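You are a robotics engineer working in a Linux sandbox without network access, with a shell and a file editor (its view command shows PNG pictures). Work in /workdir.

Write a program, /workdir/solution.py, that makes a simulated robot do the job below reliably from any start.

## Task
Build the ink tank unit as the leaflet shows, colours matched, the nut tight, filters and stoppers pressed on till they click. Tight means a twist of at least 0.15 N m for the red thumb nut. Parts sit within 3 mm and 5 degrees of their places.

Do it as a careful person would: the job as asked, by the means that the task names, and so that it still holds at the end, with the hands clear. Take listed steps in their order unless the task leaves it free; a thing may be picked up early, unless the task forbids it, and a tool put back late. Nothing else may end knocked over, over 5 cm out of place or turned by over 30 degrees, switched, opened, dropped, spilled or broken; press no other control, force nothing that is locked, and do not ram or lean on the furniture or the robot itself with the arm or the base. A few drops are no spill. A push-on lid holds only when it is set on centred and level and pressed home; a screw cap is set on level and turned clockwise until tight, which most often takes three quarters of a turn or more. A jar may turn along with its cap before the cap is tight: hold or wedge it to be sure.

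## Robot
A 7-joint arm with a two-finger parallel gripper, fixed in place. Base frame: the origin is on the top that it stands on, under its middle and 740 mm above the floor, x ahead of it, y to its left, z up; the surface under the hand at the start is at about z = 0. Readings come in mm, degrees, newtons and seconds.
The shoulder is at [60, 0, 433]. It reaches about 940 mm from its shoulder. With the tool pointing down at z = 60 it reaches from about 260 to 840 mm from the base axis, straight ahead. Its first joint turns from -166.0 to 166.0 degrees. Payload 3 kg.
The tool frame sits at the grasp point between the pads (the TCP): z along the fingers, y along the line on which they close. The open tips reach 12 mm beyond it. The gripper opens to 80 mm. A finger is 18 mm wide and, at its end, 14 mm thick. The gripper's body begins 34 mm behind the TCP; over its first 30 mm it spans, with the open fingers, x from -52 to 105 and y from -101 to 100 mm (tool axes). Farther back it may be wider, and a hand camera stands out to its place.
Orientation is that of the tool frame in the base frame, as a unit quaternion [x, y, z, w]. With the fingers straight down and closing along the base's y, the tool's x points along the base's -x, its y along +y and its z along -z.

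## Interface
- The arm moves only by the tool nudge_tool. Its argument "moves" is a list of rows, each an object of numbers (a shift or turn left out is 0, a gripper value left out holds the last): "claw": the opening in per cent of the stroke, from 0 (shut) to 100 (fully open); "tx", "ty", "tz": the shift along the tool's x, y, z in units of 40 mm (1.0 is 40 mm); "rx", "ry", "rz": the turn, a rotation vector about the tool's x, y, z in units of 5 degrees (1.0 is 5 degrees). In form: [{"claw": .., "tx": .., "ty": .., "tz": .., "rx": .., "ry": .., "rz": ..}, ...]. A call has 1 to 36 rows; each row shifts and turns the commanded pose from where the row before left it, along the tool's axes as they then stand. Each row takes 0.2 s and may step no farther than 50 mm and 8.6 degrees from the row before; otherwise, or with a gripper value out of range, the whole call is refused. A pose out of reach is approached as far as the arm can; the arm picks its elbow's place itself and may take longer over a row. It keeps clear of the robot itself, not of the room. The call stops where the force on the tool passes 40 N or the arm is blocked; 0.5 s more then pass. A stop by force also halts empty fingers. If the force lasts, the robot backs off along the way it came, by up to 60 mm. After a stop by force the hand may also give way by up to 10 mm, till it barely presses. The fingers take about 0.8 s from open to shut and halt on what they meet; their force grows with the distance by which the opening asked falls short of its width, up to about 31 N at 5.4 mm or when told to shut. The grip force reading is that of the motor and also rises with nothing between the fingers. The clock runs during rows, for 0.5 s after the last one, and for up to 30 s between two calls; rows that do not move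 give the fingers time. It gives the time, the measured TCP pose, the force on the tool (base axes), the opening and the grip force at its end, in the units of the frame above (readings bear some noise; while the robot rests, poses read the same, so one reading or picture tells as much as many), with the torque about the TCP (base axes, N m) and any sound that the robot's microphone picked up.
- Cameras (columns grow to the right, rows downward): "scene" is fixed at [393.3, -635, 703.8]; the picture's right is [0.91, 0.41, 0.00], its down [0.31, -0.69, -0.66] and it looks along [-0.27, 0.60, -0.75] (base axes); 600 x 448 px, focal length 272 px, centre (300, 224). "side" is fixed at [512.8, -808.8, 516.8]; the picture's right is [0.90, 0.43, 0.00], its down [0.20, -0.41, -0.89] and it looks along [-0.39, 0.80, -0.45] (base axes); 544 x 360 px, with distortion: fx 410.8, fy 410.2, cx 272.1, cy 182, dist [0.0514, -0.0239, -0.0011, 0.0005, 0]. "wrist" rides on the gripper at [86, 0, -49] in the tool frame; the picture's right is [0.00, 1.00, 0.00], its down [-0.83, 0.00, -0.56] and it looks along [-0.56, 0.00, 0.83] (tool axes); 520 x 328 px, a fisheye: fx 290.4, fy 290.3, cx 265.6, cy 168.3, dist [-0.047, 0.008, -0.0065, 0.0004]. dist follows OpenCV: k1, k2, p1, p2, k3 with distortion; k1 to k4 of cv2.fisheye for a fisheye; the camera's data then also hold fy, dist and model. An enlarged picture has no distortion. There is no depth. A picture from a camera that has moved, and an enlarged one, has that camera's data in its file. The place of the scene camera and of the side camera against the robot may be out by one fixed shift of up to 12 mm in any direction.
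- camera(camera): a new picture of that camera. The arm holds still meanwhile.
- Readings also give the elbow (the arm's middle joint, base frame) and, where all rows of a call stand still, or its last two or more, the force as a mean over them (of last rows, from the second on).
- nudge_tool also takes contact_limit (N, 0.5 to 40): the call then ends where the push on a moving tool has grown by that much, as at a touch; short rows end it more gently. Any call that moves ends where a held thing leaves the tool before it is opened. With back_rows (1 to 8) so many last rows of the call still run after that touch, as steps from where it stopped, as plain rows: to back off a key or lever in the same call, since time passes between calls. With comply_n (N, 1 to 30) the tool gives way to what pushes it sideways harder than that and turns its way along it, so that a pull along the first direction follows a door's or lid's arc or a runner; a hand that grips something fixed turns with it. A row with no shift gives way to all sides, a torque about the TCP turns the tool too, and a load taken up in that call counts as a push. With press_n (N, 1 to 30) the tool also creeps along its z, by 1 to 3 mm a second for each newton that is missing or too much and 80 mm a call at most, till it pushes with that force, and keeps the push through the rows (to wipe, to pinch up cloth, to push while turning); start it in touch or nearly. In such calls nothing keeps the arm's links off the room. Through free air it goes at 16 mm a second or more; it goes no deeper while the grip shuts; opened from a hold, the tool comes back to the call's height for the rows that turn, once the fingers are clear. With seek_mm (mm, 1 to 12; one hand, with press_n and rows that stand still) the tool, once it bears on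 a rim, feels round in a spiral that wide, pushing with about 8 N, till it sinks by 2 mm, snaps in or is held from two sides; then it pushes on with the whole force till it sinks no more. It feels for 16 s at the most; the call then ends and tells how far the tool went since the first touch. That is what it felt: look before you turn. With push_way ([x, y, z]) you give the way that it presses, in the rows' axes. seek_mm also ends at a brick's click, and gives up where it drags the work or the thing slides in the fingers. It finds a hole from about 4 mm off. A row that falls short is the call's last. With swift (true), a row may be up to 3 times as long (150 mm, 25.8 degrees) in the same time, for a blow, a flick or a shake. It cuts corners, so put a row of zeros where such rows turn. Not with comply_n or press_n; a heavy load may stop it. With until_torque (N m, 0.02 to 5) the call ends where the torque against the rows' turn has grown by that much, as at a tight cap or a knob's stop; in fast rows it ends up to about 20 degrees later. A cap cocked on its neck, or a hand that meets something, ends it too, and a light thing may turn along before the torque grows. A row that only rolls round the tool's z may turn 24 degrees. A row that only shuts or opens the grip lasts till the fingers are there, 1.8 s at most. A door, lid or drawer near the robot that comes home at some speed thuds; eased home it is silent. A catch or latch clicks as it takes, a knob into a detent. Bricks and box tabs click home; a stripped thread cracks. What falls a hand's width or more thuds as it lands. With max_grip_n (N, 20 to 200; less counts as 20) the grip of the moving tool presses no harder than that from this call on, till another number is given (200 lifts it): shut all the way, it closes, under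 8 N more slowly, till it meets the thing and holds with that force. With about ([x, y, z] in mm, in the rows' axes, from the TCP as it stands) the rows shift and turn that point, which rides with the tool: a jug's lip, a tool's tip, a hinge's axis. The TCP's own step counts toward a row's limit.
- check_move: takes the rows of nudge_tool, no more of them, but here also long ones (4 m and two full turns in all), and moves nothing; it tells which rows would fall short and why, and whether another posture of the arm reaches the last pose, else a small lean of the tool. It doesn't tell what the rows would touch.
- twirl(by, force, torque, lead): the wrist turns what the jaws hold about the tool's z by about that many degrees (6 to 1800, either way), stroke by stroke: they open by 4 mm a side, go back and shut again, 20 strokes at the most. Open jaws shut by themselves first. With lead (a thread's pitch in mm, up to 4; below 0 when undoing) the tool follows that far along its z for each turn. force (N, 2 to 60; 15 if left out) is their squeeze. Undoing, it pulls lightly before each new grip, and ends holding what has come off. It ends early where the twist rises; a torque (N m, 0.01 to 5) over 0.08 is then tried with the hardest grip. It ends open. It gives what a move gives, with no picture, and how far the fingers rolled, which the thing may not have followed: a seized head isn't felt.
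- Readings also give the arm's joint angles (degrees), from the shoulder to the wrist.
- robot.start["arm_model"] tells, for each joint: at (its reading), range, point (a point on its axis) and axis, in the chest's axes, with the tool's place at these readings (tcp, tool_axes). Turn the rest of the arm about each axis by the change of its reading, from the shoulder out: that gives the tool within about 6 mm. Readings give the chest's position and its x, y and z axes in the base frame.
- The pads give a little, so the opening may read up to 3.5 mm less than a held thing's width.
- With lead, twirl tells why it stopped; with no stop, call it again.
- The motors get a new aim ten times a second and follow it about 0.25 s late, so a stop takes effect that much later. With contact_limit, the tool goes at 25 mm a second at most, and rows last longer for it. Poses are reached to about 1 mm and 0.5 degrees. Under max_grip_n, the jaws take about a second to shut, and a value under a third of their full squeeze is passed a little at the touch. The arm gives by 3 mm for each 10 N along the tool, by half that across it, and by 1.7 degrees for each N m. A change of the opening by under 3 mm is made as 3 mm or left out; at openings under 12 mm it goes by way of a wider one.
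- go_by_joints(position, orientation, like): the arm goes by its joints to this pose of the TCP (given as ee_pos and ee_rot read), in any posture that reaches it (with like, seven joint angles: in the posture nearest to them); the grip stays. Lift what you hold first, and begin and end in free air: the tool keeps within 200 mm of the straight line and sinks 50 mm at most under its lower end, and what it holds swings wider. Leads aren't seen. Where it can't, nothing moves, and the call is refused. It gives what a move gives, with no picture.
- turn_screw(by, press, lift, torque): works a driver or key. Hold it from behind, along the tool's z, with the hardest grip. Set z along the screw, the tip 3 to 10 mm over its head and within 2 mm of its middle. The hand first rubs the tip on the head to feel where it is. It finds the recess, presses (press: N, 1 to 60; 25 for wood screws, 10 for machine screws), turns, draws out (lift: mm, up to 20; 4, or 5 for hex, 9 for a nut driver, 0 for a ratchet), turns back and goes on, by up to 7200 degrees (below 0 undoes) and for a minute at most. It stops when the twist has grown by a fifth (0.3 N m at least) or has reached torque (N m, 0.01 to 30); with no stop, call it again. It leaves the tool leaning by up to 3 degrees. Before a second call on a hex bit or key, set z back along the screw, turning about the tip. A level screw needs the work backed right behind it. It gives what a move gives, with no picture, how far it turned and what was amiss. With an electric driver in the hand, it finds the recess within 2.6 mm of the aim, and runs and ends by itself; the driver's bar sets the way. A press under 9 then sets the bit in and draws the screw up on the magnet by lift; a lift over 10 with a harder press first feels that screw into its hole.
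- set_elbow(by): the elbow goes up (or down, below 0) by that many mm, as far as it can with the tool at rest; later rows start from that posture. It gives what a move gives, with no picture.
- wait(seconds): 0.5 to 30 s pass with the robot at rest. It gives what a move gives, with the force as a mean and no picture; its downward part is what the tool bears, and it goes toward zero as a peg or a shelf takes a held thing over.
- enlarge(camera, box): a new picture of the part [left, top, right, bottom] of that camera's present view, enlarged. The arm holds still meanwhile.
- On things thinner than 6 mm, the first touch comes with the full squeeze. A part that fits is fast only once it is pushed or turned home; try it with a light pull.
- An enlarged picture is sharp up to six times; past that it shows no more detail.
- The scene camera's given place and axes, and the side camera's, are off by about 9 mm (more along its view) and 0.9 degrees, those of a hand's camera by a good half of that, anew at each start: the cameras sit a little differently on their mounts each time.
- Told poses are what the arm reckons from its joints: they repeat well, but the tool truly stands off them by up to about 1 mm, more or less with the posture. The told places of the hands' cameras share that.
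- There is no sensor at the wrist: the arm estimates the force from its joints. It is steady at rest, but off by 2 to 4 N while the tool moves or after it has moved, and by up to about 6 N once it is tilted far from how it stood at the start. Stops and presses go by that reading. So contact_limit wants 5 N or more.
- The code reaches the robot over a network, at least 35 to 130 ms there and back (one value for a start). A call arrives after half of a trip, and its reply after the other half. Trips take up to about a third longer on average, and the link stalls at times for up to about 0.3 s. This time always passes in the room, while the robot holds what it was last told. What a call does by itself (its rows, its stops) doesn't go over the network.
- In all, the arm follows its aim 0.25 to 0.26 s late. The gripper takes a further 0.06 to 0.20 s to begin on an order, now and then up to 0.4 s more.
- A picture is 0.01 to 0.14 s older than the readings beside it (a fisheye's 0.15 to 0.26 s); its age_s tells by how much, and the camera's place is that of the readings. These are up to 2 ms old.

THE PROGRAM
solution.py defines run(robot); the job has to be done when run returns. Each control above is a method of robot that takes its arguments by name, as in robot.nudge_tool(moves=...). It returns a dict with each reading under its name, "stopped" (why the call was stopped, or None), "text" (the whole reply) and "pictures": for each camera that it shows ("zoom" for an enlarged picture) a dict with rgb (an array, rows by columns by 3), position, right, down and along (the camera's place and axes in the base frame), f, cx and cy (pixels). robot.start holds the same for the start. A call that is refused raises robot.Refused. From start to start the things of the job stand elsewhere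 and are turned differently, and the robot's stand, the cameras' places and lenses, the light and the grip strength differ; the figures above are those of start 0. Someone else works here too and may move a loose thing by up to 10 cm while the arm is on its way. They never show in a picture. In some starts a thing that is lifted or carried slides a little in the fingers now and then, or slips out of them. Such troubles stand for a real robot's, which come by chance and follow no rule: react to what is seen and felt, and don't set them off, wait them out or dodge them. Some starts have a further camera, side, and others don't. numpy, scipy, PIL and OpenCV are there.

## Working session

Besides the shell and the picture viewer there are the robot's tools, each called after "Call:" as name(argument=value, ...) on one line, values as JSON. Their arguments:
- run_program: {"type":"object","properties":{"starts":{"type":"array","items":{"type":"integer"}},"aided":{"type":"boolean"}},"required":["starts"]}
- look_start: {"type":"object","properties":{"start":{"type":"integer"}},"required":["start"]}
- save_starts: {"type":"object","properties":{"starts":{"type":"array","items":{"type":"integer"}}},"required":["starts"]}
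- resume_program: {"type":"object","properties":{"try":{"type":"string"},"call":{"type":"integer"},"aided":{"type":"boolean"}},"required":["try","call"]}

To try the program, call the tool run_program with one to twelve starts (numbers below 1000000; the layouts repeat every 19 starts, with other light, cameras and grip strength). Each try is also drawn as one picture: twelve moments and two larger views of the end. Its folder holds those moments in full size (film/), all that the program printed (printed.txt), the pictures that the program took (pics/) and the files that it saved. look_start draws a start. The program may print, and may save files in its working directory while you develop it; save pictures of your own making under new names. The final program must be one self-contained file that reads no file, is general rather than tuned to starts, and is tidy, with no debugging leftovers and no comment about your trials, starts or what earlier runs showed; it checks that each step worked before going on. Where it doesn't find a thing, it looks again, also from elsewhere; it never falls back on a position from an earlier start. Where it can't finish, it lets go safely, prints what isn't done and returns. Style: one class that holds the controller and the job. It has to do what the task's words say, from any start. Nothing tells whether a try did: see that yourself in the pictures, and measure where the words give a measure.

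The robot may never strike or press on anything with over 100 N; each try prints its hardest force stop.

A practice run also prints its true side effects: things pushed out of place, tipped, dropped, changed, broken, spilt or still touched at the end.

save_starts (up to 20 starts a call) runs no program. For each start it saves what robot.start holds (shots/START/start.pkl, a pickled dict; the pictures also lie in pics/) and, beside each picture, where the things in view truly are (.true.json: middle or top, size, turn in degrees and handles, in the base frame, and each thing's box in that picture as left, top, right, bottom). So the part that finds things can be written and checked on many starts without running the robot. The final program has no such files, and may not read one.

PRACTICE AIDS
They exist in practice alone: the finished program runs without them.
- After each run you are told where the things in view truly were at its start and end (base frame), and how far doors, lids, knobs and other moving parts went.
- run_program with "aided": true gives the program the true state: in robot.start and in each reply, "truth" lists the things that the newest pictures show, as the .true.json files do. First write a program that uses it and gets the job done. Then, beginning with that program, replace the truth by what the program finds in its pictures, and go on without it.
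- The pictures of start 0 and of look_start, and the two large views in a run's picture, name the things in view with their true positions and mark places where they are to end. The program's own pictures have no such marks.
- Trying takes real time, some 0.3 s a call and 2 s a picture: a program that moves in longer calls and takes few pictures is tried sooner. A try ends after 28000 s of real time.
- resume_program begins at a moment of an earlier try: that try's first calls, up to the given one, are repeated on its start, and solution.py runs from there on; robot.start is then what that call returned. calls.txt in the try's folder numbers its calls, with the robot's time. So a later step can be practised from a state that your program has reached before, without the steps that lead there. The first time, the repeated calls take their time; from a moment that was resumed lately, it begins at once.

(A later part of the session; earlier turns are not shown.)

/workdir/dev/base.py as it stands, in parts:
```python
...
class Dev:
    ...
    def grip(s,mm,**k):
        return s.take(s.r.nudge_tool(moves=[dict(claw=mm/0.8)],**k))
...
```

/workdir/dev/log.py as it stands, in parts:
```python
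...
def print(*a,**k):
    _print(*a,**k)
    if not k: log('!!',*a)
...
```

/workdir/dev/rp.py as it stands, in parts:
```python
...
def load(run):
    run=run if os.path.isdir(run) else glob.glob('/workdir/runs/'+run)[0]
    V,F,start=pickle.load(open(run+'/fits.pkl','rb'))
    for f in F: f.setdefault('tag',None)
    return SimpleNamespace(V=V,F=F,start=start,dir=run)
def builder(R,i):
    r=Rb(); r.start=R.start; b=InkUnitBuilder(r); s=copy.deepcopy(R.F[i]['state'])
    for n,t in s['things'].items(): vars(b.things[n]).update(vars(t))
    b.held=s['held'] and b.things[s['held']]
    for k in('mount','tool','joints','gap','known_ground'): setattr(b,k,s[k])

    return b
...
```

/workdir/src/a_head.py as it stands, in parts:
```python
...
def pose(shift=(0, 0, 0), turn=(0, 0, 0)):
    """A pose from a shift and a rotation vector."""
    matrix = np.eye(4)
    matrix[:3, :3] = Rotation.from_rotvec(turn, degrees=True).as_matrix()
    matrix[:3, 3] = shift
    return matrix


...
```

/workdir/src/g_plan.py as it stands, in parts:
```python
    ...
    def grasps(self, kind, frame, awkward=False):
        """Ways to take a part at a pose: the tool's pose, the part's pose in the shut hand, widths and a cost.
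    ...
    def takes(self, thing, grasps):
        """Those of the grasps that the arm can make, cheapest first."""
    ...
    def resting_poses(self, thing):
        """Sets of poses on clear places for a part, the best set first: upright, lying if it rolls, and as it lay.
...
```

```bash
cd /workdir && cat src/d_look.py src/e_sight.py src/f_find.py
```

```text
    # ------------------------------------------------------------------ pictures

    def look(self, target, span):
        """An enlarged picture from the hand's camera that covers `span` round the target."""
        self.rest()
        lens, local = self.lens, carry(np.linalg.inv(self.tool @ self.camera), target)
        angle = np.arctan2(np.linalg.norm(local[:2]), local[2])
        radius = lens["f"] * angle * (1 + np.dot(lens["dist"], angle ** np.arange(2, 9, 2)))
        size = np.array(lens["rgb"].shape[1::-1])
        half = np.clip(lens["f"] * np.arctan2(span / 2, np.linalg.norm(local)), size[0] / 12, size[1] / 2)
        middle = np.clip((lens["cx"], lens["cy"]) + radius * unit(local[:2]), half, size - half)
        window = [int(round(value)) for value in (*(middle - half), *(middle + half))]
        picture = self.robot.enlarge(camera="wrist", box=window)["pictures"]["zoom"]
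        hand = [(self.tool @ frame, half + 1) for frame, half in self.hand_boxes(self.gap)[-6:]]
        logs = np.log(cv2.GaussianBlur(picture["rgb"].astype(np.float32), (0, 0), 0.8) + 12)
        return self.settle_eye(SimpleNamespace(logs=logs, blurred={}, told=eye_of(picture), tool=self.tool, hand=hand,
                                               f=picture["f"], centre=np.array((picture["cx"], picture["cy"])) - 0.5))

    def face(self, target, distance, slants, unlike=(), ignored=(), towards=None):
        """Takes the camera to a clear view of the target, at one of the slants from the vertical.

        It shuns the lines of sight of the views `unlike` and favours the heading `towards`. Tells whether it got there.
        """
        tools, eyes = [], []
        for yaw, (slant, aside) in product(range(0, 360, 20), slants):
            tool = hand_pose((0, 0, 0), yaw, CAMERA_SLANT - slant - aside)
            eye = tool @ self.camera @ pose(turn=(aside, 0, 0))
            tools.append(pose(target - carry(eye, (0, 0, distance))) @ tool)
            eyes.append(target - distance * eye[:3, 2])
        tools, boxes = np.array(tools), self.obstacles()
        sights = unit(target - np.array(eyes))
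        joints, costs = self.postures(tools, boxes)
        costs += np.abs(joints - self.joints) @ (2, 1, 1, 1, 1, 1, 0.5) / 100
        costs[self.clearance(tools, boxes + self.floors(), self.gap, load=self.load()) < 15] = np.inf
        around, screens = target + 10 * np.array([(0, 0, 0), (1, 0, 0), (-1, 0, 0), (0, 1, 0), (0, -1, 0)]), self.screens(*ignored)
        costs += [20 * hidden(eye, around, screens).mean() for eye in eyes]
        for view in unlike:
            apart = np.degrees(np.arccos(np.clip(sights @ unit(target - view.told[:3, 3]), -1, 1)))
            costs += np.maximum(45 - apart, 0) / 3
        if towards is not None:
            costs += 6 * (1 - unit(sights[:, :2]) @ unit(towards[:2]))
        return any(costs[index] < np.inf and self.travel(joints[index]) for index in np.argsort(costs)[:6])

    def screens(self, *ignored):
        """The boxes that may hide a thing from the camera."""
        boxes = self.obstacles(*ignored)
        if all(thing is not self.held for thing in ignored):
            boxes += [(self.tool @ frame, half) for frame, half in self.load()]
        return boxes

    # ------------------------------------------------------------------ sight

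    def settle_eye(self, view):
        """Places a view's camera by what is known of its mount."""
        origin = view.tool @ pose(self.camera[:3, 3])
        view.eye = origin @ pose(self.mount[:3], self.mount[3:]) @ np.linalg.inv(origin) @ view.told
        return view

    @staticmethod
    def middle(thing, frame=None):
        return carry(thing.pose if frame is None else frame, (0, 0, MIDDLE[thing.kind]))

    def riders(self, thing):
        """The parts that move with a thing: for the holder, all that sit in the unit."""
        return [part for part in self.things.values() if part.seated and thing is self.holder]

    def place(self, thing, frame, doubt=None):
        """Notes where a thing is, and how far out that may be."""
        for part in self.riders(thing):
            part.pose = frame @ np.linalg.inv(thing.pose) @ part.pose
        thing.pose, thing.doubt = frame, thing.doubt if doubt is None else doubt

    @staticmethod
    def seen_outline(view, members, frame, spacing, shift=(0, 0)):
        """The part of some joined things' outline that lies in the picture and behind nothing."""
        found = []
        for thing, offset, screens in members:
            contour = outline(view, thing, frame @ offset, spacing)
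            contour.pixels = contour.pixels + shift
            seen = in_picture(view, contour.pixels)
            seen[seen] = ~hidden(view.eye[:3, 3], contour.places[seen], screens + view.hand)
            found.append({key: value[seen] for key, value in vars(contour).items()})
        return SimpleNamespace(**{key: np.concatenate([part[key] for part in found]) for key in found[0]})

    def fit(self, thing, guess, views, search, spread=None, axes=None, slop=0.5, mount=None):
        """Fits a thing's outline to the edges in the views, starting up to `search` off.

        `spread` tells how far it may shift and turn from the guess along `axes`, and `slop` how far each picture
        may be off. With `mount`, a mean and an information matrix, the camera's mount is fitted as well.
        Gives the pose, the share of the outline that was found, the evidence for it and the new `mount`.
        """
        middle, grain = self.middle(thing, guess), GRAIN[thing.kind]
        members = [(thing, np.eye(4), self.screens(thing))]
        members += [(part, np.linalg.inv(thing.pose) @ part.pose, self.screens(part)) for part in self.riders(thing)]
        axes = pose(middle) if axes is None else axes
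        tilt = 20 if thing.kind in TURNED else 0.1 if thing.kind in ("holder", "leaflet") else 1
        spread = (20, 20, 0.5 if thing is self.holder else 4, tilt, tilt, 20) if spread is None else spread
        shown, scales, shifts = [], [], []
        for view in views:
            scale = view.f / np.linalg.norm(middle - view.eye[:3, 3])
            contour = self.seen_outline(view, members, guess, min(8 / scale, 1.2 * grain))
            if len(contour.tones) >= 12:
                steps = np.arange(-(2 * search // grain), 2 * search // grain + 1) * grain / 2
                grid = np.array(list(product(steps, steps)))
                agreement = contrasts(view, contour, grid * scale, max(1.2, grain / 2 * scale))
                shown.append(view)
                scales.append(scale)
                shifts.append(grid[np.argmax(agreement - 0.03 * np.linalg.norm(grid, axis=1) / max(search, 1))])
        state = np.concatenate([np.zeros(6), self.mount, np.ravel(shifts)])
        mean, prior = np.zeros(len(state)), np.diag(np.concatenate([spread, np.ones(6), np.full(2 * len(shown), slop)]) ** -2.0)
        mean[6:12], prior[6:12, 6:12] = (self.mount, 1e12 * np.eye(6)) if mount is None else mount
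        frame = guess
        for reach in grain * np.array((1.2, 1.0, 0.8, 0.6, 0.45, 0.3, 0.2, 0.2)):
            normal, pull, hits = prior.copy(), prior @ (mean - state), np.zeros(0)
            for index, (view, scale) in enumerate(zip(shown, scales)):
                own = slice(12 + 2 * index, 14 + 2 * index)
                contour = self.seen_outline(view, members, frame, min(6 / scale, 1.2 * grain), state[own] * scale)
                if not len(contour.tones):
                    continue
                misses, strengths = edges(view, contour, max(2.0, reach * scale))
                rays = contour.places - view.eye[:3, 3]
                depths = (rays @ view.eye[:3, 2])[:, None]
                sideways = contour.normals @ view.eye[:3, :2].T
                slopes = view.f / depths * (sideways - np.sum(sideways * rays, 1, keepdims=True) / depths * view.eye[:3, 2])
                rows = np.zeros((len(rays), len(state)))
                rows[:, 0:3] = slopes @ axes[:3, :3]
                rows[:, 3:6] = np.radians(np.cross(contour.places - carry(axes, state[:3]), slopes) @ axes[:3, :3])
                rows[:, 6:9] = -slopes @ view.tool[:3, :3]
                rows[:, 9:12] = -np.radians(np.cross(rays, slopes) @ view.tool[:3, :3])
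                rows[:, own] = contour.normals * scale
                weights = strengths / (1 + (misses / max(0.6, reach * scale / 3)) ** 2) / (1 + (0.3 * scale) ** 2)
                normal += rows.T @ (rows * weights[:, None])
                pull += rows.T @ (misses * weights)
                hits = np.append(hits, strengths * np.exp(-0.5 * (misses / max(0.8, 0.12 * grain * scale)) ** 2))
            state += np.linalg.solve(normal, pull)
            frame = axes @ pose(state[:3], state[3:6]) @ np.linalg.inv(axes) @ guess
            if mount is not None:
                self.mount = state[6:12].copy()
                shown = [self.settle_eye(view) for view in shown]
        if thing.kind in TURNED:
            frame = pose(self.middle(thing, frame) - middle) @ swung(guess, guess[:3, 2], frame[:3, 2], middle)
        share = hits.sum() / (len(hits) + 4) - 0.02 * np.sum((state[12:] / slop) ** 2) / max(2 * len(shown), 1)
        return SimpleNamespace(pose=frame, share=share, evidence=(share - 0.4) * np.sqrt(len(hits)), views=len(shown),
                               mount=(state[6:12], np.linalg.inv(np.linalg.inv(normal)[6:12, 6:12])))

    @staticmethod
    def attitudes(kind, fallen, floor):
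        """The poses in which a thing may rest on a floor, with its middle over the origin."""
        lying, step = (0, 90, 0), YAW_STEP.get(kind, 20)
        if kind == "nut":
            rests = [((0, 0, 0), 7.5, 1)] + [(lying, 12, 180)] * fallen
        elif kind in TURNED:
            rests = [(lying, 8, 360), ((0, 0, 0), MIDDLE[kind], 1), ((0, 180, 0), TURNED[kind][-1][2] - MIDDLE[kind], 1)]
        elif kind == "tank":
            sides = [((0, way, 0), TANK_HALF[0], 360) for way in (90, -90)] + [((way, 0, 0), TANK_HALF[1], 360) for way in (90, -90)]
            rests = [((0, 0, 0), MIDDLE[kind], 360)] + sides * fallen
        elif kind == "bar":
            rests = [((0, 0, 0), WOOD_TOP - 1, 180)] + [((0, 0, 0), BAR_HALF[2], 180)] * fallen
        else:
            rests = [((0, 0, 0), MIDDLE[kind] - floor, 360)]
        return [pose((0, 0, height + floor), (0, 0, yaw)) @ pose(turn=turn) @ pose((0, 0, -MIDDLE[kind]))
                for turn, height, span in rests for yaw in range(0, span, step)]

    def guesses(self, thing, view, near, radius, fallen):
        """Poses on the floor within a radius of a place at which the thing's outline agrees with the view, each with how well."""
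        grain, screens, found = GRAIN[thing.kind], self.screens(thing) + view.hand, []
        eye, size = view.eye[:3, 3], np.array(view.logs.shape[1::-1])
        attitudes = self.attitudes(thing.kind, fallen, max(near[2], TRAY_FLOOR / 2))
        anchor = np.array(ANCHOR.get(thing.kind, (0, 0, MIDDLE[thing.kind])), float)
        height = carry(attitudes[0], anchor)[2]
        scale = view.f / np.linalg.norm(on_plane(view, view.centre, height) - eye)
        pixels = np.array(list(product(*(np.arange(2, end - 2, max(1.5, grain * scale)) for end in size))))
        logs = view.logs[pixels[:, 1].astype(int), pixels[:, 0].astype(int)]
        likely = toned(logs, thing.colour) > 0.15 if thing.colour in HUES else np.abs(chroma(logs)) < 0.3
        if thing.kind == "tank" and radius < 50:
            likely[:] = True
        if thing.colour not in HUES and thing.kind != "leaflet" and radius >= 50:
            span, sift, least = {"tank": (50, cv2.MORPH_GRADIENT, 0.3),
                                 "bar": (24, cv2.MORPH_TOPHAT, 0.2)}.get(thing.kind, (30, cv2.MORPH_BLACKHAT, 0.1))
            relief = cv2.morphologyEx(toned(view.logs, "white"), sift, np.ones((int(scale * span) | 1,) * 2, np.uint8))
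            likely &= relief[pixels[:, 1].astype(int), pixels[:, 0].astype(int)] > least
        spots = on_plane(view, pixels, height)
        likely &= np.linalg.norm(spots[:, :2] - near[:2], axis=1) < radius
        likely[likely] = ~hidden(eye, spots[likely], screens)
        pixels, spots = pixels[likely], spots[likely]
        cells = np.round((spots[:, :2] - near[:2]) / (60 * grain ** 0.3)) @ (1, 1000)
        for cell in set(cells):
            some, best = cells == cell, []
            for attitude in attitudes:
                placed = carry(attitude, anchor)
                frame = pose(on_plane(view, pixels[some].mean(axis=0), placed[2]) - placed) @ attitude
                contour = outline(view, thing, frame, 2 * grain)
                agreement = contrasts(view, contour, pixels[some] - pixels[some].mean(axis=0), max(1.2, 0.8 * grain * scale))
                top = np.argmax(agreement)
                best.append((agreement[top], pose(on_plane(view, pixels[some][top], placed[2]) - placed) @ attitude))
            found += sorted(best, key=lambda guess: -guess[0])[:12]
        return found

    def polished(self, thing, view, guess):
        """A guess, turned and shifted a little on its floor to where it agrees best with the view."""
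        middle, grain = self.middle(thing, guess), GRAIN[thing.kind]
        pixel, depth = project(view, middle)
        step = grain / 2 * view.f / depth
        shifts = step * np.array(list(product(range(-6, 7), repeat=2)))
        frames = [pose(middle, (0, 0, yaw)) @ pose(-middle) @ guess for yaw in np.linspace(-1, 1, 5) * YAW_STEP.get(thing.kind, 20)]
        agreement = np.array([contrasts(view, outline(view, thing, frame, grain), shifts, max(1.2, step)) for frame in frames])
        turn, shift = np.unravel_index(agreement.argmax(), agreement.shape)
        return pose(on_plane(view, pixel + shifts[shift], middle[2]) - middle) @ frames[turn]

    def possible(self, thing, frames):
        """Which poses of a thing keep out of the stand and of the things whose places are sure."""
        if thing.kind in ("holder", "leaflet"):
            return np.ones(len(frames), bool)
        unsure = [other for other in self.things.values() if other.doubt > (1 if other.colour == "black" else 4)]
        middle, half = self.solids(thing.kind, np.eye(4))[-1 if thing.kind == "stopper" else 0]
        return box_gaps(np.reshape(frames, (-1, 1, 4, 4)) @ middle, half[None], self.screens(thing, *unsure), 1.0) > -8

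    def sightings(self, thing, views, near, radius, fallen=False, tries=9, slop=1.0):
        """Fits of a thing that is sought in the views within a radius of a place on a floor, the best first."""
        guesses = [(*guess, view) for view in views for guess in self.guesses(thing, view, near, radius, fallen)]
        guesses.sort(key=lambda guess: -guess[0])
        tried, fits, size = [], [], 8 * GRAIN[thing.kind]
        for _, guess, view in compress(guesses, self.possible(thing, [guess[1] for guess in guesses])):
            beside = [other for other in tried if np.linalg.norm(self.middle(thing, guess) - self.middle(thing, other)) < size]
            alike = [np.linalg.norm(turn_of(np.linalg.inv(guess) @ other)) < 35 for other in beside]
            if len(tried) < tries and not any(alike) and (len(beside) < 3 or radius < 50):
                tried.append(guess)
                fits.append(self.fit(thing, self.polished(thing, view, guess), views, 5 + 2 * slop, slop=slop))
        if fits and thing.kind == "tank":
            for step in (90, 180):
                best = max(fits, key=lambda fit: fit.evidence).pose
                fits += [self.fit(thing, frame, views, 5, slop=slop) for frame in spun(best, step)]
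        fits = compress(fits, self.possible(thing, [fit.pose for fit in fits]))
        return sorted((fit for fit in fits if fit.views), key=lambda fit: -fit.evidence)

    def find_trays(self, views):
        """Finds the trays by laying the plan of their rim over a chart of all thin wooden things in the views."""
        corner, chart, plans = self.holder.pose[:2, 3] - 720, np.zeros((480, 480), np.float32), []
        spots = np.dstack([*np.meshgrid(*(corner[:, None] + 3 * np.arange(480))), np.full(chart.shape, WOOD_TOP)])
        for view in views:
            wood = cv2.morphologyEx(toned(view.logs, "wood"), cv2.MORPH_TOPHAT, np.ones((15, 15), np.uint8))
            wood = cv2.dilate(wood.clip(max=0.06), np.ones((3, 3), np.uint8))
            chart = np.maximum(chart, cv2.remap(wood, project(view, spots)[0].astype(np.float32), None, cv2.INTER_LINEAR))
        rim = (np.array(TRAY_HALF) - TRAY_RIM / 2) * ((1, 1), (1, -1), (-1, -1), (-1, 1))
        for yaw in range(180):
            loop = (rim @ pose(turn=(0, 0, yaw))[:2, :2].T / 3 + 72).round().astype(np.int32)
            plans.append(cv2.matchTemplate(chart, cv2.polylines(np.zeros((145, 145), np.float32), [loop], True, 1), cv2.TM_CCORR))
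        scores, frames = np.array(plans), []
        for tray in self.trays:
            yaw, row, column = np.unravel_index(scores.argmax(), scores.shape)
            frames += list(spun(pose((*spots[row + 72, column + 72, :2], 0), (0, 0, yaw)), 180))
            scores[:, max(row - 70, 0):row + 70, max(column - 70, 0):column + 70] = 0
            tray.pose = None
        for tray in self.trays:
            best = max((self.fit(tray, frame, views, 3, (5, 5, 0.1, 0.02, 0.02, 2), slop=1.0) for frame in frames),
                       key=lambda fit: fit.evidence)
            if best.share < SEEN - 0.1:
                raise RuntimeError(f"I don't find the {tray.name}")
            self.place(tray, raised(best.pose, -best.pose[2, 3]), 1.0)
            frames = [frame for frame in frames if np.linalg.norm(frame[:3, 3] - best.pose[:3, 3]) > 100]

    # ------------------------------------------------------------------ finding things

    def go_high(self, azimuth):
        """Takes the hand high over the table, close to the robot. Tells whether it got there."""
        joints, costs = self.postures((pose(turn=(0, 0, azimuth)) @ hand_pose((380, 0, 390), 0, 14))[None], self.obstacles())
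        return costs[0] < np.inf and self.travel(joints[0])

    def mount_by_fingers(self):
        """What a picture of the fingers tells of the camera's mount."""
        self.set_opening(SIGHT_GAP)
        view = self.look(carry(self.tool, (0, 0, PAD_Z)), 100)
        self.set_opening(80)
        view.hand, fits = [], []
        unknown = np.zeros(6), np.diag(np.repeat((6, 0.6), 3) ** -2.0)
        for depth in range(-16, 17, 4):
            self.mount = np.append(depth * unit(self.camera[:3, 3]), np.zeros(3))
            fits.append(self.fit(SimpleNamespace(kind="fingers", colour=None), view.tool, [self.settle_eye(view)], 14,
                                 spread=(0.2, 0.1, 0.3, 0.1, 0.1, 0.1), axes=view.tool, slop=0.1, mount=unknown))
        best = max(fits, key=lambda fit: fit.share)
        mount = best.mount if best.share > SEEN else unknown
        self.mount = mount[0]
        return mount

    def get_bearings(self):
        """Finds the holder and the leaflet, and learns from close looks at the holder how the camera is mounted."""
        holder, first, views, mount = self.holder, heading(self.tool[:3, 3]), [], None
        for azimuth in [first] + sorted(range(-140, 141, 35), key=lambda angle: abs(angle) + 0.5 * abs(angle - first)):
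            if not self.go_high(azimuth):
                continue
            mount = mount or self.mount_by_fingers()
            views.append(self.look(carry(self.tool @ self.camera, (0, 0, 500)), 2000))
            if holder.pose is None:
                self.take_best(holder, self.sightings(holder, views[-1:], np.zeros(3), 1000, tries=3))
            if holder.pose is not None and len(views) > 2:
                self.take_best(self.leaflet, self.sightings(self.leaflet, views, holder.pose[:3, 3], 350, tries=4))
            if self.leaflet.pose is not None:
                break
        else:
            raise RuntimeError("I don't find the holder and the leaflet")
        views = []
        for distance, slant in ((330, 20), (300, 34), (300, 34), (260, 44), (240, 24)):
            if self.face(self.middle(holder), distance, [(slant, 0)], views, [holder], holder.pose[:3, 1]):
                views.append(self.look(self.middle(holder), 270))
                level = raised(holder.pose, TABLE - holder.pose[2, 3])
                fit = self.fit(holder, level, views, 8, slop=0.5, mount=mount)
                if fit.share > SEEN:
                    self.place(holder, fit.pose, 0.5)
                else:
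                    self.mount = mount[0]
                    views = [self.settle_eye(view) for view in views[:-1]]

    def take_best(self, thing, fits):
        """Notes the best of the fits as the thing's rough place, if it is good enough."""
        if fits and fits[0].share > SEEN:
            self.place(thing, fits[0].pose, 4.0)

    def sweep(self, spots, towards=None):
        """Pictures from above of wide patches of the table."""
        return [self.look(spot, 430) for spot in spots if self.face(spot, 430, [(20, 0), (5, 0)], towards=towards)]

    def sweep_table(self, towards=None):
        patches = ((-400, -170), (-400, 90), (-130, 130), (-130, -170), (130, -170), (130, 130), (400, 90), (400, -170))
        return self.sweep(carry(self.holder.pose, [(x, y, 10) for x, y in patches]), towards)

    def survey(self):
        """Finds roughly where all the parts lie, and what ground they lie on."""
        views, doubtful = self.sweep_table(), []
        self.find_trays(views)
        for thing in self.things.values():
            if thing.pose is None:
                fits = self.sightings(thing, views, self.holder.pose[:3, 3], 750, tries=15 if thing.colour == "black" else 9)
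                self.take_best(thing, fits)
                if not fits or fits[0].share < SEEN + 0.12:
                    doubtful.append((thing, fits))
        for thing, fits in doubtful:
            if not self.follow_up(thing, fits, []):
                self.search(thing, self.holder.pose[:3, 3])
        places = [self.middle(thing) for thing in self.things.values()]
        places += list(corners(self.floors()[1:]))
        places += list(carry(self.leaflet.pose, [(side * LEAFLET_WIDTH / 2, 0, 0) for side in (-1, 1)]))
        self.known_ground = cv2.convexHull(np.array(places, np.float32)[:, :2].copy())

    def rested(self, thing, frame):
        """A fitted pose, set down on the floor that it nearly touches; a turned part's y axis is made level."""
        middle, least = self.middle(thing, frame), {"bar": 0.025, "tank": 0.05}.get(thing.kind, 0.1)
        if thing.kind in TURNED and abs(frame[2, 2]) < 0.98:
            slope = np.degrees(np.arccos(np.clip(frame[2, 2], -1, 1)))
            frame = pose(middle, (0, 0, heading(frame[:3, 2]))) @ pose(turn=(0, slope, 0)) @ pose((0, 0, -MIDDLE[thing.kind]))
        frame = swung(frame, frame[:3, :3] @ np.where(np.abs(frame[2, :3]) > least, frame[2, :3], 0), (0, 0, 1), middle)
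        lowest = corners(self.solids(thing.kind, frame))[:, 2].min()
        return raised(frame, self.floor_at(middle) - lowest) if lowest < self.floor_at(middle) + 3 else frame

    def settled(self, thing, frame, views, search=3):
        """Fits a thing anew as it rests, free only to shift and turn on the floor."""
        return self.fit(thing, self.rested(thing, frame), views, search, spread=(5, 5, 0.02, 0.02, 0.02, 10))

    def examine(self, thing):
        """Looks closely, from two sides, for a thing where it is thought to be. Tells whether it is there."""
        (distance, span), near, views = CLOSE_UP[thing.kind], self.middle(thing), []
        lowest = corners(self.solids(thing.kind, thing.pose))[:, 2].min()
        ground = np.append(near[:2], lowest if lowest > WOOD_TOP + 5 else 0)
        for _ in range(3):
            if not self.face(near, distance, [(34, 0), (14, 20), (20, 0)], views, [thing, *self.riders(thing)]):
                break
            views.append(self.look(near, span))
            if len(views) > 1:
                fits = self.sightings(thing, views, ground, 60 if thing is self.holder else 25, fallen=True, slop=0.6)
                if fits and fits[0].share > SEEN and fits[0].views > 1:
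                    self.place(thing, self.settled(thing, fits[0].pose, views).pose, 0.5)
                    self.watch_trays(views)
                    return True
                if not fits or fits[0].share < SEEN - 0.15:
                    break
        thing.doubt = 5.0
        return False

    def follow_up(self, thing, fits, empty):
        """Examines the best of the fits, but for the places that proved empty. Tells whether it found the thing."""
        count = len(empty)
        for fit in fits:
            spot = self.middle(thing, fit.pose)
            if fit.share > SEEN - 0.12 and len(empty) < count + 3 and all(np.linalg.norm(spot - other) > 20 for other in empty):
                self.place(thing, fit.pose, 5.0)
                if self.examine(thing):
                    return True
                empty.append(spot)
        return False

    def search(self, thing, near):
        """Finds a thing round about a place, else anywhere on the table or on the unit."""
        ground = np.append(near[:2], 0)
        tops = [np.append(self.holder.pose[:2, 3], top) for top in (BAY_RIM, BAY_FLOOR + TANK_HEIGHT + 3) if thing is not self.holder]
        for rounds in (((False, 0), (False, 120), (True, 240)), ((True, 0), (True, 120))):
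            empty = []
            for wide, towards in rounds:
                towards = pose(turn=(0, 0, towards))[:3, 0]
                views = self.sweep_table(towards) if wide else self.sweep([ground], towards)
                fits = self.sightings(thing, views, ground, 1000, fallen=True, tries=15)
                fits += [fit for top in tops for fit in self.sightings(thing, views, top, 120, fallen=True, tries=4)]
                if self.follow_up(thing, sorted(fits, key=lambda fit: -fit.evidence), empty):
                    return
        raise RuntimeError(f"I don't find the {thing.name}")

    def locate(self, thing):
        """Finds a thing exactly: where it was last seen, or else wherever it has got to."""
        if not self.examine(thing):
            self.search(thing, self.middle(thing))

    def watch_trays(self, views):
        """Renews where the trays stand from close views, and finds them anew if one has gone from its place."""
        for tray in self.trays:
            fit = self.fit(tray, tray.pose, views, 3, (2, 2, 0.1, 0.02, 0.02, 0.4))
            if fit.evidence > 0.5:
                self.place(tray, raised(fit.pose, -fit.pose[2, 3]))
            elif fit.evidence < -2.5:
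                self.find_trays(self.sweep_table())
                return

    def watch_tanks(self, near):
        """Follows up any loose tank near a place that no longer stands where it stood."""
        loose = [thing for thing in self.things.values() if thing.kind == "tank" and not thing.seated
                 and thing.pose is not None and 1 < np.linalg.norm(self.middle(thing) - near) < 280]
        view = self.look(near, 2000) if loose else None
        for thing in loose:
            fit = self.fit(thing, thing.pose, [view], 5, slop=1.0)
            if fit.views and fit.evidence < -0.5:
                self.locate(thing)
```

```bash
cd /workdir && cat dev/log.py dev/rp.py dev/s10.py dev/mkx.py dev/g.sh dev/sub.py; ls runs | tail -20
```

```text
# ---- practice harness
import time,pickle,copy,sys,traceback
np.set_printoptions(precision=1,suppress=True,linewidth=200)
LOG=open('log.txt','w'); FITS=[]; VIEWS=[]; CUR={}
def log(*a): print(*a,file=LOG,flush=True)
class Spy:
    def __init__(s,r): s.r=r; s.n=0; s.truth={}; s.t=0
    def __getattr__(s,k):
        a=getattr(s.r,k)
        if k in('start','Refused'): return a
        def call(**kw):
            s.n+=1
            try: r=a(**kw)
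            except s.r.Refused as e: log('   #%d'%s.n,k,'REFUSED',e); s.n-=1; raise
            s.t=r.get('time',s.t)
            for t in r.get('truth',[]) or []: s.truth[t['name']]=t
            if k=='enlarge': s.rgb=r['pictures']['zoom']['rgb']; return r
            extra=[l for l in r['text'].split('\n') if l.strip() and not l.startswith(('time','ee_','force:','ft_','finger','gripper_','joint a','joints allow','mean force','elbow','chest','truth'))]
            opts={q:v for q,v in kw.items() if q in('contact_limit','press_n','seek_mm','by')}
            if opts or r['stopped'] or 'sound' in r['text'] or 'heard' in r['text'] or (k=='nudge_tool' and kw['moves'][0].get('claw')==0) or 0:
                log('   #%d'%s.n,k,opts,np.array(r['ee_pos']),'F',np.array(r['force']),'gap',r['finger_gap'],np.array(r['joint angles']).round() if k=='twirl' or r['stopped'] and 'limit' in r['stopped'] else '',' | '.join(extra).split('; the commanded')[0][:260],repr(r['heard']) if 'heard' in r else '')
            return r
        return call
def wrap(name,after=None,before=None):
    f=getattr(InkUnitBuilder,name)
    def g(self,*a,**k):
        if before: before(self,*a,**k)
        t0=time.process_time(); old=CUR.get('in'); CUR['in']=name if name not in('fit','sightings','settled','look') else old
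        try: r=f(self,*a,**k)
        finally: CUR['in']=old
        CUR['dt']=time.process_time()-t0
        if after: after(self,r,*a,**k)
        return r
    setattr(InkUnitBuilder,name,g)
def state(b): return copy.deepcopy(dict(things=b.things,held=b.held and b.held.name,mount=b.mount,tool=b.tool,joints=b.joints,gap=b.gap,known_ground=b.known_ground))
def terr(b,t,P):
    n={'holder':'ink tank holder','thumb nut':'red thumb nut'}.get(t.name,t.name.replace(' tank',' ink tank').replace(' filter',' air filter'))
    u=b.robot.truth.get(n)
    if not u or t.kind=='leaflet': return ''
    c=carry(P,(0,0,{'tank':41.5,'bar':0,'holder':52.5}.get(t.kind) if t.kind not in TURNED else TURNED[t.kind][-1][2]/2))
    return 'err %s'%(c-u['centre'])
def after_look(b,v,*a):
    v.id=len(VIEWS); VIEWS.append(dict(png=cv2.imencode('.jpg',b.robot.rgb,[1,98,cv2.IMWRITE_JPEG_SAMPLING_FACTOR,cv2.IMWRITE_JPEG_SAMPLING_FACTOR_444])[1],told=v.told,tool=v.tool,hand=v.hand,f=v.f,centre=v.centre,tag=CUR.get('in')))
wrap('look',after_look)
def after_fit(b,r,t,guess,views,*a,**k):
    if CUR.get('s') or t.kind=='fingers': return
    FITS.append(dict(name=t.name,views=[v.id for v in views],guess=guess,pose=r.pose,args=a,kw=k,state=state(b),tag=CUR.get('in'),fn='fit'))
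    d=r.pose@np.linalg.inv(guess)
    log('  fit%d'%(len(FITS)-1),CUR.get('in'),t.name,'share %.2f ev %.1f'%(r.share,r.evidence),'moved',b.middle(t,r.pose)-b.middle(t,guess),turn_of(d),terr(b,t,r.pose))
wrap('fit',after_fit)
def after_s(b,F,t,views,*a,**k):
    CUR['s']=0; FITS.append(dict(name=t.name,views=[v.id for v in views],pose=F[0].pose if F else None,args=a,kw=k,state=state(b),tag=CUR.get('in'),fn='sightings'))
    log('  sight%d'%(len(FITS)-1),CUR.get('in'),t.name,['%.2f/%.1f'%(f.share,f.evidence) for f in F[:3]],*([b.middle(t,F[0].pose),'axis',F[0].pose[:3,2],terr(b,t,F[0].pose)] if F else []),'%.1fs'%CUR['dt'])
wrap('sightings',after_s,lambda *a,**k:CUR.update(s=1))
for n in('get_bearings','survey','examine','locate','check_grip','sight_unit','watch_tanks','search','come_over'): wrap(n)
wrap('mount_by_fingers',lambda b,r:log('fingers',r[0]))
wrap('work_on',None,lambda b,t:log('== %s call %d t %.0f cpu %.0f'%(t.name,b.robot.n,b.robot.t,time.process_time())))
def after_take(b,r,t):
    FITS.append(dict(name=t.name,state=state(b),fn='take'))
    log('  take%d'%(len(FITS)-1),None if r is None else 'cost %.1f w %.0f tool z %s at %s part in hand %s'%(r.cost,r.width,r.tool[:3,2].round(2).tolist(),r.tool[:3,3],r.grip[:3,3]),'%.1fs'%CUR['dt'])
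wrap('direct_take',after_take); wrap('roundabout_take',after_take); wrap('pick')
wrap('set_on',lambda b,r,t:log('  set_on done')); wrap('lower',lambda b,r,*a:log('  lower left %.1f'%r))
wrap('height_on_seat',lambda b,r,t:log('  height',r))
wrap('lay_down',lambda b,r:log('  laid'))
wrap('route',lambda b,r,j:r is None and log('  NO ROUTE',b.joints,j))
wrap('recover',None,lambda b:log('  RECOVER'))
wrap('face',lambda b,r,*a,**k:r or log('  NO FACE',a[:2]))
_print=print
def print(*a,**k):
    _print(*a,**k)
    if not k: log('!!',*a)
def run(robot):
    b=InkUnitBuilder(Spy(robot))
    try: b.build()
    finally:
        log('end t %.0f cpu %.0f calls %d'%(b.robot.t,time.process_time(),b.robot.n))
        pickle.dump((VIEWS,FITS,robot.start),open('fits.pkl','wb'))
"""replay helper: load fits.pkl of a run"""
import sys,pickle,copy,numpy as np,cv2,glob,os
from types import SimpleNamespace
np.set_printoptions(precision=1,suppress=True,linewidth=200)
src=''.join(open(f).read() for f in sorted(glob.glob('/workdir/src/[a-y]_*.py')))
exec(compile(src,'sol','exec'),globals())
class Rb:
    class Refused(Exception): pass
def load(run):
    run=run if os.path.isdir(run) else glob.glob('/workdir/runs/'+run)[0]
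    V,F,start=pickle.load(open(run+'/fits.pkl','rb'))
    for f in F: f.setdefault('tag',None)
    return SimpleNamespace(V=V,F=F,start=start,dir=run)
def builder(R,i):
    r=Rb(); r.start=R.start; b=InkUnitBuilder(r); s=copy.deepcopy(R.F[i]['state'])
    for n,t in s['things'].items(): vars(b.things[n]).update(vars(t))
    b.held=s['held'] and b.things[s['held']]
    for k in('mount','tool','joints','gap','known_ground'): setattr(b,k,s[k])

    return b
def view(R,b,k):
    d=R.V[k]; rgb=cv2.imdecode(d['png'],1)
    v=SimpleNamespace(logs=np.log(cv2.GaussianBlur(rgb.astype(np.float32),(0,0),0.8)+12),blurred={},rgb=rgb,id=k,**{q:d[q] for q in('told','tool','hand','f','centre')})
    return b.settle_eye(v)
def overlay(b,v,items,h=420):
    im=np.ascontiguousarray(v.rgb[...,::-1]).copy()
    for (t,P),c in zip(items,[(0,255,0),(255,0,255),(0,255,255),(255,255,0)]*9):
        o=outline(v,t,P,0.8*GRAIN[t.kind]/2)
        for p in o.pixels: cv2.circle(im,(int(round(p[0])),int(round(p[1]))),1,c,-1)
    return cv2.resize(im,(int(im.shape[1]*h/im.shape[0]),h),interpolation=cv2.INTER_AREA)
def sheet(ims,cols=3,path='/tmp/a.png'):
    w=max(i.shape[1] for i in ims); h=max(i.shape[0] for i in ims); rows=-(-len(ims)//cols)
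    S=np.zeros((rows*h,cols*w,3),np.uint8)
    for k,i in enumerate(ims): S[k//cols*h:k//cols*h+i.shape[0],k%cols*w:k%cols*w+i.shape[1]]=i
    cv2.imwrite(path,S)
def show(R,ids,cols=3,h=380):
    ims=[]
    for i in ids:
        f=R.F[i]; b=builder(R,i); t=b.things[f['name']]
        for k in f['views'][:3]:
            im=overlay(b,view(R,b,k),[(t,f['pose'])] if f['pose'] is not None else [],h); cv2.putText(im,'%d %s'%(i,f['name']),(5,18),0,0.6,(255,255,255),2); ims.append(im)
    sheet(ims,cols)
if __name__=='__main__':
    show(load(sys.argv[1]),[int(a) for a in sys.argv[2:]])
import sys,time; sys.path.insert(0,'/workdir/dev')
from rp import *
def withtrays(R,i):
    b=builder(R,i)
    if b.trays[0].pose is None:
        j=[i for i,f in enumerate(R.F) if f['tag']=='survey'][0]; b0=builder(R,j); b0.find_trays([view(R,b0,k) for k in R.F[j]['views']])
        for t,u in zip(b.trays,b0.trays): t.pose,t.doubt=u.pose,u.doubt
    b.known_ground=cv2.convexHull(np.vstack([b.known_ground[:,0],corners(b.floors()[1:])[:,:2]]).astype(np.float32))
    return b
def plan(b,t):
    t0=time.time(); k=b.direct_take(t); s='direct'
    if k is None:
        try: k=b.roundabout_take(t)
        except RuntimeError as e: print(t.name,e); return
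        for n,rests in enumerate(b.resting_poses(t)):
            L=b.laying(t,k.grip,k.width,*rests)
            if L: break
        g=L.tool@k.grip; s='set %d cost %.1f goal %s axis %s tool z %.0f'%(n,L.cost,b.middle(t,g),g[:3,2].round(2).tolist(),np.degrees(np.arccos(-L.tool[2,2])))
    else: s+=' set cost %.1f'%b.setting(t,k.grip,k.width).cost
    print(t.name,b.middle(t),'cost %.1f pitch %.0f'%(k.cost,np.degrees(np.arccos(-k.tool[2,2]))),s,'%.1fs'%(time.time()-t0))
if __name__=='__main__':
  for run,ids in (('024_start0',(231,236,255,260,290)),('024_start2',(234,239,262)),('024_start3',(200,224,249,253,263)),('024_start5',(161,224,227,230))):
    R=load(run)
    for i in ids:
        b=withtrays(R,i); print(run,i,end=' '); plan(b,b.things[R.F[i]['name']])
"""mkx.py run fit_index script -> builds solution.py that resumes with that state"""
import sys,base64,zlib,subprocess; sys.path.insert(0,'/workdir/dev')
exec(open('/workdir/dev/s10.py').read().split('def plan')[0])
R=load(sys.argv[1]); i=int(sys.argv[2]); b=withtrays(R,i)
st={k:v for k,v in R.start.items() if k in('arm_model','chest position','ee_pos','ee_rot','finger_gap','joint angles')}
st['pictures']={'wrist':{k:v for k,v in R.start['pictures']['wrist'].items() if k!='rgb'}}
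blob=base64.b85encode(zlib.compress(pickle.dumps((st,b.things,b.mount,b.known_ground,b.held and b.held.name)))).decode()
open('/tmp/x_state.py','w').write('''
def resumed(robot):
    import base64,zlib
    st,things,mount,ground,held=pickle.loads(zlib.decompress(base64.b85decode(%r)))
    st['pictures']['wrist']['rgb']=np.zeros((328,520,3))
    class W:
        start=st
        def __getattr__(s,k): return getattr(robot,k)
    b=InkUnitBuilder(Spy(W()))
    for n,t in things.items(): vars(b.things[n]).update(vars(t))
    b.mount,b.known_ground,b.held=mount,ground,held and b.things[held]; b.rest(); return b
def run(robot):
    b=resumed(robot)
    try: experiment(b)
    finally: pickle.dump((VIEWS,FITS,b.robot.start),open('fits.pkl','wb'))
def experiment(b): b.build()
'''%blob)
subprocess.run(['./mk.sh','dev/log.py','/tmp/x_state.py']+sys.argv[3:],cwd='/workdir')
#!/bin/bash
# short digest of run logs
for d in /workdir/runs/$1*; do echo "#### $(basename $d)"; grep -E "!!|NO ROUTE|NO FACE|REFUSED|laid|^end|search|passed its|blocked|thud" $d/log.txt | grep -v "sight.* search" | cut -c1-${2:-170}; done
def sub(f,a,b,n=1):
    f='/workdir/src/'+{'A':'a_head','B':'b_shapes','C':'c_motion','D':'d_look','E':'e_sight','F':'f_find','G':'g_plan','H':'h_job'}[f]+'.py'
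    s=open(f).read(); assert s.count(a)>=1,(f,a); assert n==0 or s.count(a)==1,('many',f,a); open(f,'w').write(s.replace(a,b))
015_start29
016_start23
016_start27
017_start4
018_start0
018_start1
018_start2
018_start3
019_start0
020_start0
021_start0
022_start0
023_start3
024_start0
024_start2
024_start3
024_start5
025_start2
026_start2
027_start2
```

```bash
cd /workdir && grep -E "^==|!!|take[0-9]|laid|sight[0-9]+ examine" runs/027_start2/log.txt | cut -c1-200 | head -40; echo; grep -E "^==|!!|take[0-9]|laid|sight[0-9]+ examine" runs/026_start2/log.txt | cut -c1-200 | head -40; cat /tmp/x2.py
```

```text
  sight0 examine yellow stopper ['0.95/6.1', '0.95/6.1', '0.95/6.0'] [ 349.4 -269.9   13. ] axis [ 0.5 -0.9 -0. ] err [-1.3  0.2 -1. ] 0.4s
!! now 0.0 [ 349.3 -270.1   14.3]
!!   put: tilt 12 tool 30 left 2.7
  sight15 examine yellow stopper ['0.94/5.8', '0.88/5.2', '0.40/0.0'] [385.4 246.7  16.3] axis [-0.  0.  1.] err [-0.6 -1.3 -1. ] 0.4s
!! now 1.0 [385.5 246.5  17.3]
  take19 cost 2.5 w 16 tool z [0.0, 0.0, -1.0] at [385.5 246.5  22.6] part in hand [-0.  -0.  16.3] 1.7s
  laid
!!   roundabout
  sight21 examine yellow stopper ['0.93/5.6', '0.86/4.8', '0.39/-0.1'] [384.6 250.9  16.3] axis [0. 0. 1.] err [-0.4 -1.1 -1. ] 0.4s
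!! now 1.0 [384.7 250.8  17.3]
  take25 cost 2.5 w 16 tool z [-0.0, 0.0, -1.0] at [384.7 250.8  22.6] part in hand [ 0.  -0.  16.3] 1.6s
  laid
!!   roundabout
  sight27 examine yellow stopper ['0.92/5.4', '0.86/4.7', '0.48/0.8'] [383.6 250.4  16.5] axis [0. 0. 1.] err [-0.4 -1.6 -0.7] 0.4s
!! now 1.0 [383.7 250.4  17.3]
  take31 cost 2.5 w 16 tool z [0.0, 0.0, -1.0] at [383.7 250.4  22.6] part in hand [ 0.   0.  16.3] 1.6s
  laid
!!   roundabout
  sight33 examine yellow stopper ['0.93/5.5', '0.86/4.8', '0.46/0.7'] [383.6 250.7  16.5] axis [0. 0. 1.] err [-0.4 -1.3 -0.7] 0.4s
!! now 1.0 [383.7 250.7  17.3]
  take37 cost 2.5 w 16 tool z [0.0, 0.0, -1.0] at [383.7 250.7  22.6] part in hand [ 0.  -0.  16.3] 1.8s
  laid
!!   roundabout
  sight39 examine yellow stopper ['0.93/5.5', '0.87/4.8', '0.47/0.7'] [382.6 250.3  16.6] axis [0. 0. 1.] err [-0.4 -0.7 -0.7] 0.4s
!! now 1.0 [382.6 250.3  17.3]
  take43 cost 2.5 w 16 tool z [0.0, 0.0, -1.0] at [382.6 250.3  22.6] part in hand [ 0.  -0.  16.3] 1.7s
  laid
!!   roundabout
  sight45 examine yellow stopper ['0.93/5.5', '0.86/4.7', '0.45/0.6'] [383.3 251.   16.3] axis [0. 0. 1.] err [-0.7 -1.1 -1. ] 0.4s
!! now 1.0 [383.4 250.9  17.3]
  take49 cost 2.5 w 16 tool z [0.0, 0.0, -1.0] at [383.4 250.9  22.6] part in hand [ 0.   0.  16.3] 1.7s
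  laid
!!   roundabout
  sight51 examine yellow stopper ['0.93/5.5', '0.87/4.8', '0.48/0.9'] [384.8 251.2  16.3] axis [0. 0. 1.] err [-0.2 -0.8 -0.9] 0.4s
!! now 1.0 [384.9 251.2  17.3]
  take55 cost 2.5 w 16 tool z [0.0, 0.0, -1.0] at [384.9 251.2  22.6] part in hand [ 0.   0.  16.3] 1.7s
  laid
!!   roundabout
  sight57 examine yellow stopper ['0.92/5.5', '0.86/4.8', '0.47/0.7'] [383.3 250.9  16.5] axis [0. 0. 1.] err [ 0.3 -1.1 -0.7] 0.4s
!! now 1.0 [383.4 250.9  17.3]

  sight0 examine yellow stopper ['0.95/6.1', '0.95/6.1', '0.95/6.1'] [ 349.3 -269.9   13. ] axis [ 0.5 -0.9 -0. ] err [-1.3  0.2 -1. ] 0.4s
!! now lying [ 349.3 -270.1   14.3]
!!   put: tilt 12 tool 30 left 2.8 at [384.  250.5  16.8]
  sight15 examine yellow stopper ['0.94/5.8', '0.87/5.1', '0.37/-0.3'] [385.9 247.4  16.4] axis [-0.  0.  1.] err [-0.1 -1.6 -0.9] 0.5s
!! now UP [385.9 247.2  17.3]
  sight20 examine yellow stopper ['0.34/-0.6', '0.27/-1.4', '0.18/-2.4'] [381.  236.8  30. ] axis [-0.2  0.  -1. ] err [ 6.2 -1.2 15.2] 0.4s
  sight24 examine yellow stopper ['0.94/5.8', '0.87/5.2', '0.38/-0.3'] [374.2 236.7  13.8] axis [ 0. -0. -1.] err [-0.8 -1.3 -1. ] 0.5s
!! now lying [374.3 236.6  14.8]
  take28 cost 3.3 w 16 tool z [0.0, 0.0, -1.0] at [374.3 236.6  19.1] part in hand [ 0.   0.  -6.7] 4.7s
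  laid
!!   roundabout
  sight30 examine yellow stopper ['0.94/5.6', '0.88/5.1', '0.39/-0.1'] [383.3 250.7  14. ] axis [ 0. -0. -1.] err [-0.7 -1.3 -0.7] 0.5s
!! now lying [383.4 250.7  14.8]
  take34 cost 3.2 w 16 tool z [0.0, 0.0, -1.0] at [383.4 250.7  19.1] part in hand [-0.   0.  -6.7] 4.7s
  laid
!!   roundabout
  sight36 examine yellow stopper ['0.94/5.5', '0.89/5.1', '0.43/0.3'] [384.1 251.1  14.1] axis [ 0. -0. -1.] err [ 0.1 -0.9 -0.7] 0.4s
!! now lying [384.2 251.1  14.8]
  take40 cost 3.2 w 16 tool z [0.0, 0.0, -1.0] at [384.2 251.1  19.1] part in hand [-0.   0.  -6.7] 4.2s
  laid
!!   roundabout
  sight42 examine yellow stopper ['0.93/5.4', '0.87/4.9', '0.43/0.3'] [383.7 250.6  13.7] axis [ 0. -0. -1.] err [-0.4 -1.4 -1. ] 0.5s
!! now lying [383.8 250.6  14.8]
  take46 cost 3.2 w 16 tool z [0.0, 0.0, -1.0] at [383.8 250.6  19.1] part in hand [-0.   0.  -6.7] 4.4s
  laid
!!   roundabout
  sight48 examine yellow stopper ['0.93/5.5', '0.88/5.0', '0.45/0.5'] [383.1 251.4  13.9] axis [ 0. -0. -1.] err [ 0.  -0.6 -0.9] 0.4s
!! now lying [383.2 251.4  14.8]
  take52 cost 3.2 w 16 tool z [0.0, 0.0, -1.0] at [383.2 251.4  19.1] part in hand [-0.   0.  -6.7] 4.3s
  laid
!!   roundabout
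  sight54 examine yellow stopper ['0.94/5.6', '0.88/5.0', '0.43/0.3'] [384.1 250.7  13.7] axis [ 0. -0. -1.] err [ 0.1 -1.2 -1. ] 0.4s
!! now lying [384.2 250.8  14.8]
  take58 cost 3.2 w 16 tool z [0.0, 0.0, -1.0] at [384.2 250.8  19.1] part in hand [-0.   0.  -6.7] 4.4s
  laid
!!   roundabout
  sight60 examine yellow stopper ['0.93/5.5', '0.88/5.0', '0.47/0.7'] [383.3 250.8  13.8] axis [ 0. -0. -1.] err [-0.8 -1.2 -1. ] 0.4s
!! now lying [383.4 250.8  14.8]
  take64 cost 3.2 w 16 tool z [0.0, 0.0, -1.0] at [383.4 250.8  19.1] part in hand [-0.   0.  -6.7] 4.2s
  laid
def experiment(b):
    t=b.things['yellow stopper']
    for n in range(26):
        b.locate(t); up=abs(t.pose[2,2])>0.9
        print('now','%.1f'%t.pose[2,2],b.middle(t))
        goals,costs=list(b.resting_poses(t))[int(up)]
        takes={}
        for k in b.takes(t,b.grasps(t.kind,t.pose)): takes.setdefault(tuple(np.round(20*k.grip[:3,2]).astype(int)),k)
        opts=[(k,b.laying(t,k.grip,k.width,goals,costs)) for k in takes.values()]; opts=[o for o in opts if o[1]]
        if not opts:
            b.pick(t,b.roundabout_take(t)); b.lay_down(); print('  roundabout'); continue
        opts.sort(key=lambda o:o[0].cost+o[1].cost); k,L=opts[n//2%min(3,len(opts))]
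        b.pick(t,k); b.check_grip(); L=b.laying(t,t.grip,t.width,goals,costs) or L
        b.go(L.joints); left=b.lower(raised(L.tool,-4),14); g=b.tool@t.grip
        print('  put: tilt %.0f tool %.0f left %.1f'%(np.degrees(np.arccos(g[2,2])),np.degrees(np.arccos(-b.tool[2,2])),left))
        b.let_go(SLACK,APPROACH)
```

```bash
cd /workdir && cat > /tmp/d1.py <<'EOF'
import sys,time; sys.path.insert(0,'/workdir/dev')
from rp import *
R=load('027_start2'); b=builder(R,19); t=b.things['yellow stopper']
print(t.pose.round(2))
sets=list(b.resting_poses(t))
for g,c in sets: print(len(g),np.sort(c)[:5],g[0].round(1)[:3].tolist())
tk=b.takes(t,b.grasps(t.kind,t.pose))
print(len(tk))
seen={}
for k in tk: seen.setdefault(tuple(np.round(20*k.grip[:3,2]).astype(int)),k)
for key,k in seen.items():
    print(key,'cost %.1f'%k.cost,k.grip[:3,:].round(2).tolist())
    goals,costs=sets[1]
    tools=goals@np.linalg.inv(k.grip)
    print('   tool z up',tools[:3,2,2].round(2), 'y up',tools[:3,2,1].round(2))
EOF
python3 /tmp/d1.py
```

```text
[[  1.   -0.   -0.  385.5]
 [ -0.    1.   -0.  246.5]
 [  0.    0.    1.    6.3]
 [  0.    0.    0.    1. ]]
216 [2.5 2.5 2.5 2.5 2.5] [[1.0, 0.0, 0.0, 385.1], [0.0, 1.0, 0.0, 90.6], [0.0, 0.0, 1.0, 0.3]]
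216 [2.2 2.4 2.7 2.7 2.7] [[0.0, 0.0, 1.0, 374.1], [0.0, 1.0, 0.0, 90.6], [-1.0, 0.0, 0.0, 8.3]]
216 [2.5 2.5 2.5 2.5 2.5] [[1.0, -0.0, -0.0, 385.1], [-0.0, 1.0, -0.0, 90.6], [0.0, 0.0, 1.0, 0.3]]
553
(np.int64(0), np.int64(0), np.int64(-20)) cost 2.5 [[-0.26, -0.97, 0.0, -0.0], [-0.97, 0.26, 0.0, -0.0], [-0.0, -0.0, -1.0, 16.3]]
   tool z up [0. 0. 0.] y up [1. 1. 1.]
(np.int64(5), np.int64(0), np.int64(-19)) cost 2.8 [[-0.69, -0.69, 0.24, -3.15], [-0.71, 0.71, 0.0, -0.0], [-0.17, -0.17, -0.97, 15.91]]
   tool z up [0.2 0.2 0.2] y up [0.7 0.7 0.7]
(np.int64(-5), np.int64(0), np.int64(-19)) cost 3.0 [[0.84, 0.49, -0.24, 3.15], [0.5, -0.87, 0.0, -0.0], [-0.21, -0.12, -0.97, 15.91]]
   tool z up [0.2 0.2 0.2] y up [-0.5 -0.5 -0.5]
(np.int64(9), np.int64(0), np.int64(-18)) cost 3.2 [[-0.62, -0.62, 0.47, -6.1], [-0.71, 0.71, 0.0, -0.0], [-0.33, -0.33, -0.88, 14.78]]
   tool z up [0.3 0.3 0.3] y up [0.7 0.7 0.7]
(np.int64(-9), np.int64(0), np.int64(-18)) cost 3.8 [[0.23, 0.87, -0.44, 5.7], [0.97, -0.26, -0.0, 0.0], [-0.11, -0.42, -0.9, 14.98]]
   tool z up [0.1 0.1 0.1] y up [-1. -1. -1.]
(np.int64(12), np.int64(0), np.int64(-16)) cost 3.8 [[0.0, -0.79, 0.62, -8.04], [-1.0, 0.0, 0.0, -0.0], [-0.0, -0.62, -0.79, 13.59]]
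   tool z up [0. 0. 0.] y up [1. 1. 1.]
(np.int64(14), np.int64(0), np.int64(-14)) cost 4.0 [[0.0, -0.72, 0.69, -9.14], [-1.0, 0.0, 0.0, -0.0], [-0.0, -0.69, -0.72, 12.77]]
   tool z up [0. 0. 0.] y up [1. 1. 1.]
(np.int64(15), np.int64(0), np.int64(-13)) cost 4.2 [[0.0, -0.67, 0.74, -9.78], [-1.0, 0.0, 0.0, -0.0], [-0.0, -0.74, -0.67, 12.1]]
   tool z up [0. 0. 0.] y up [1. 1. 1.]
(np.int64(16), np.int64(0), np.int64(-12)) cost 4.9 [[0.0, -0.62, 0.79, -13.4], [-1.0, 0.0, 0.0, -0.0], [-0.0, -0.79, -0.62, 13.77]]
   tool z up [0. 0. 0.] y up [1. 1. 1.]
```

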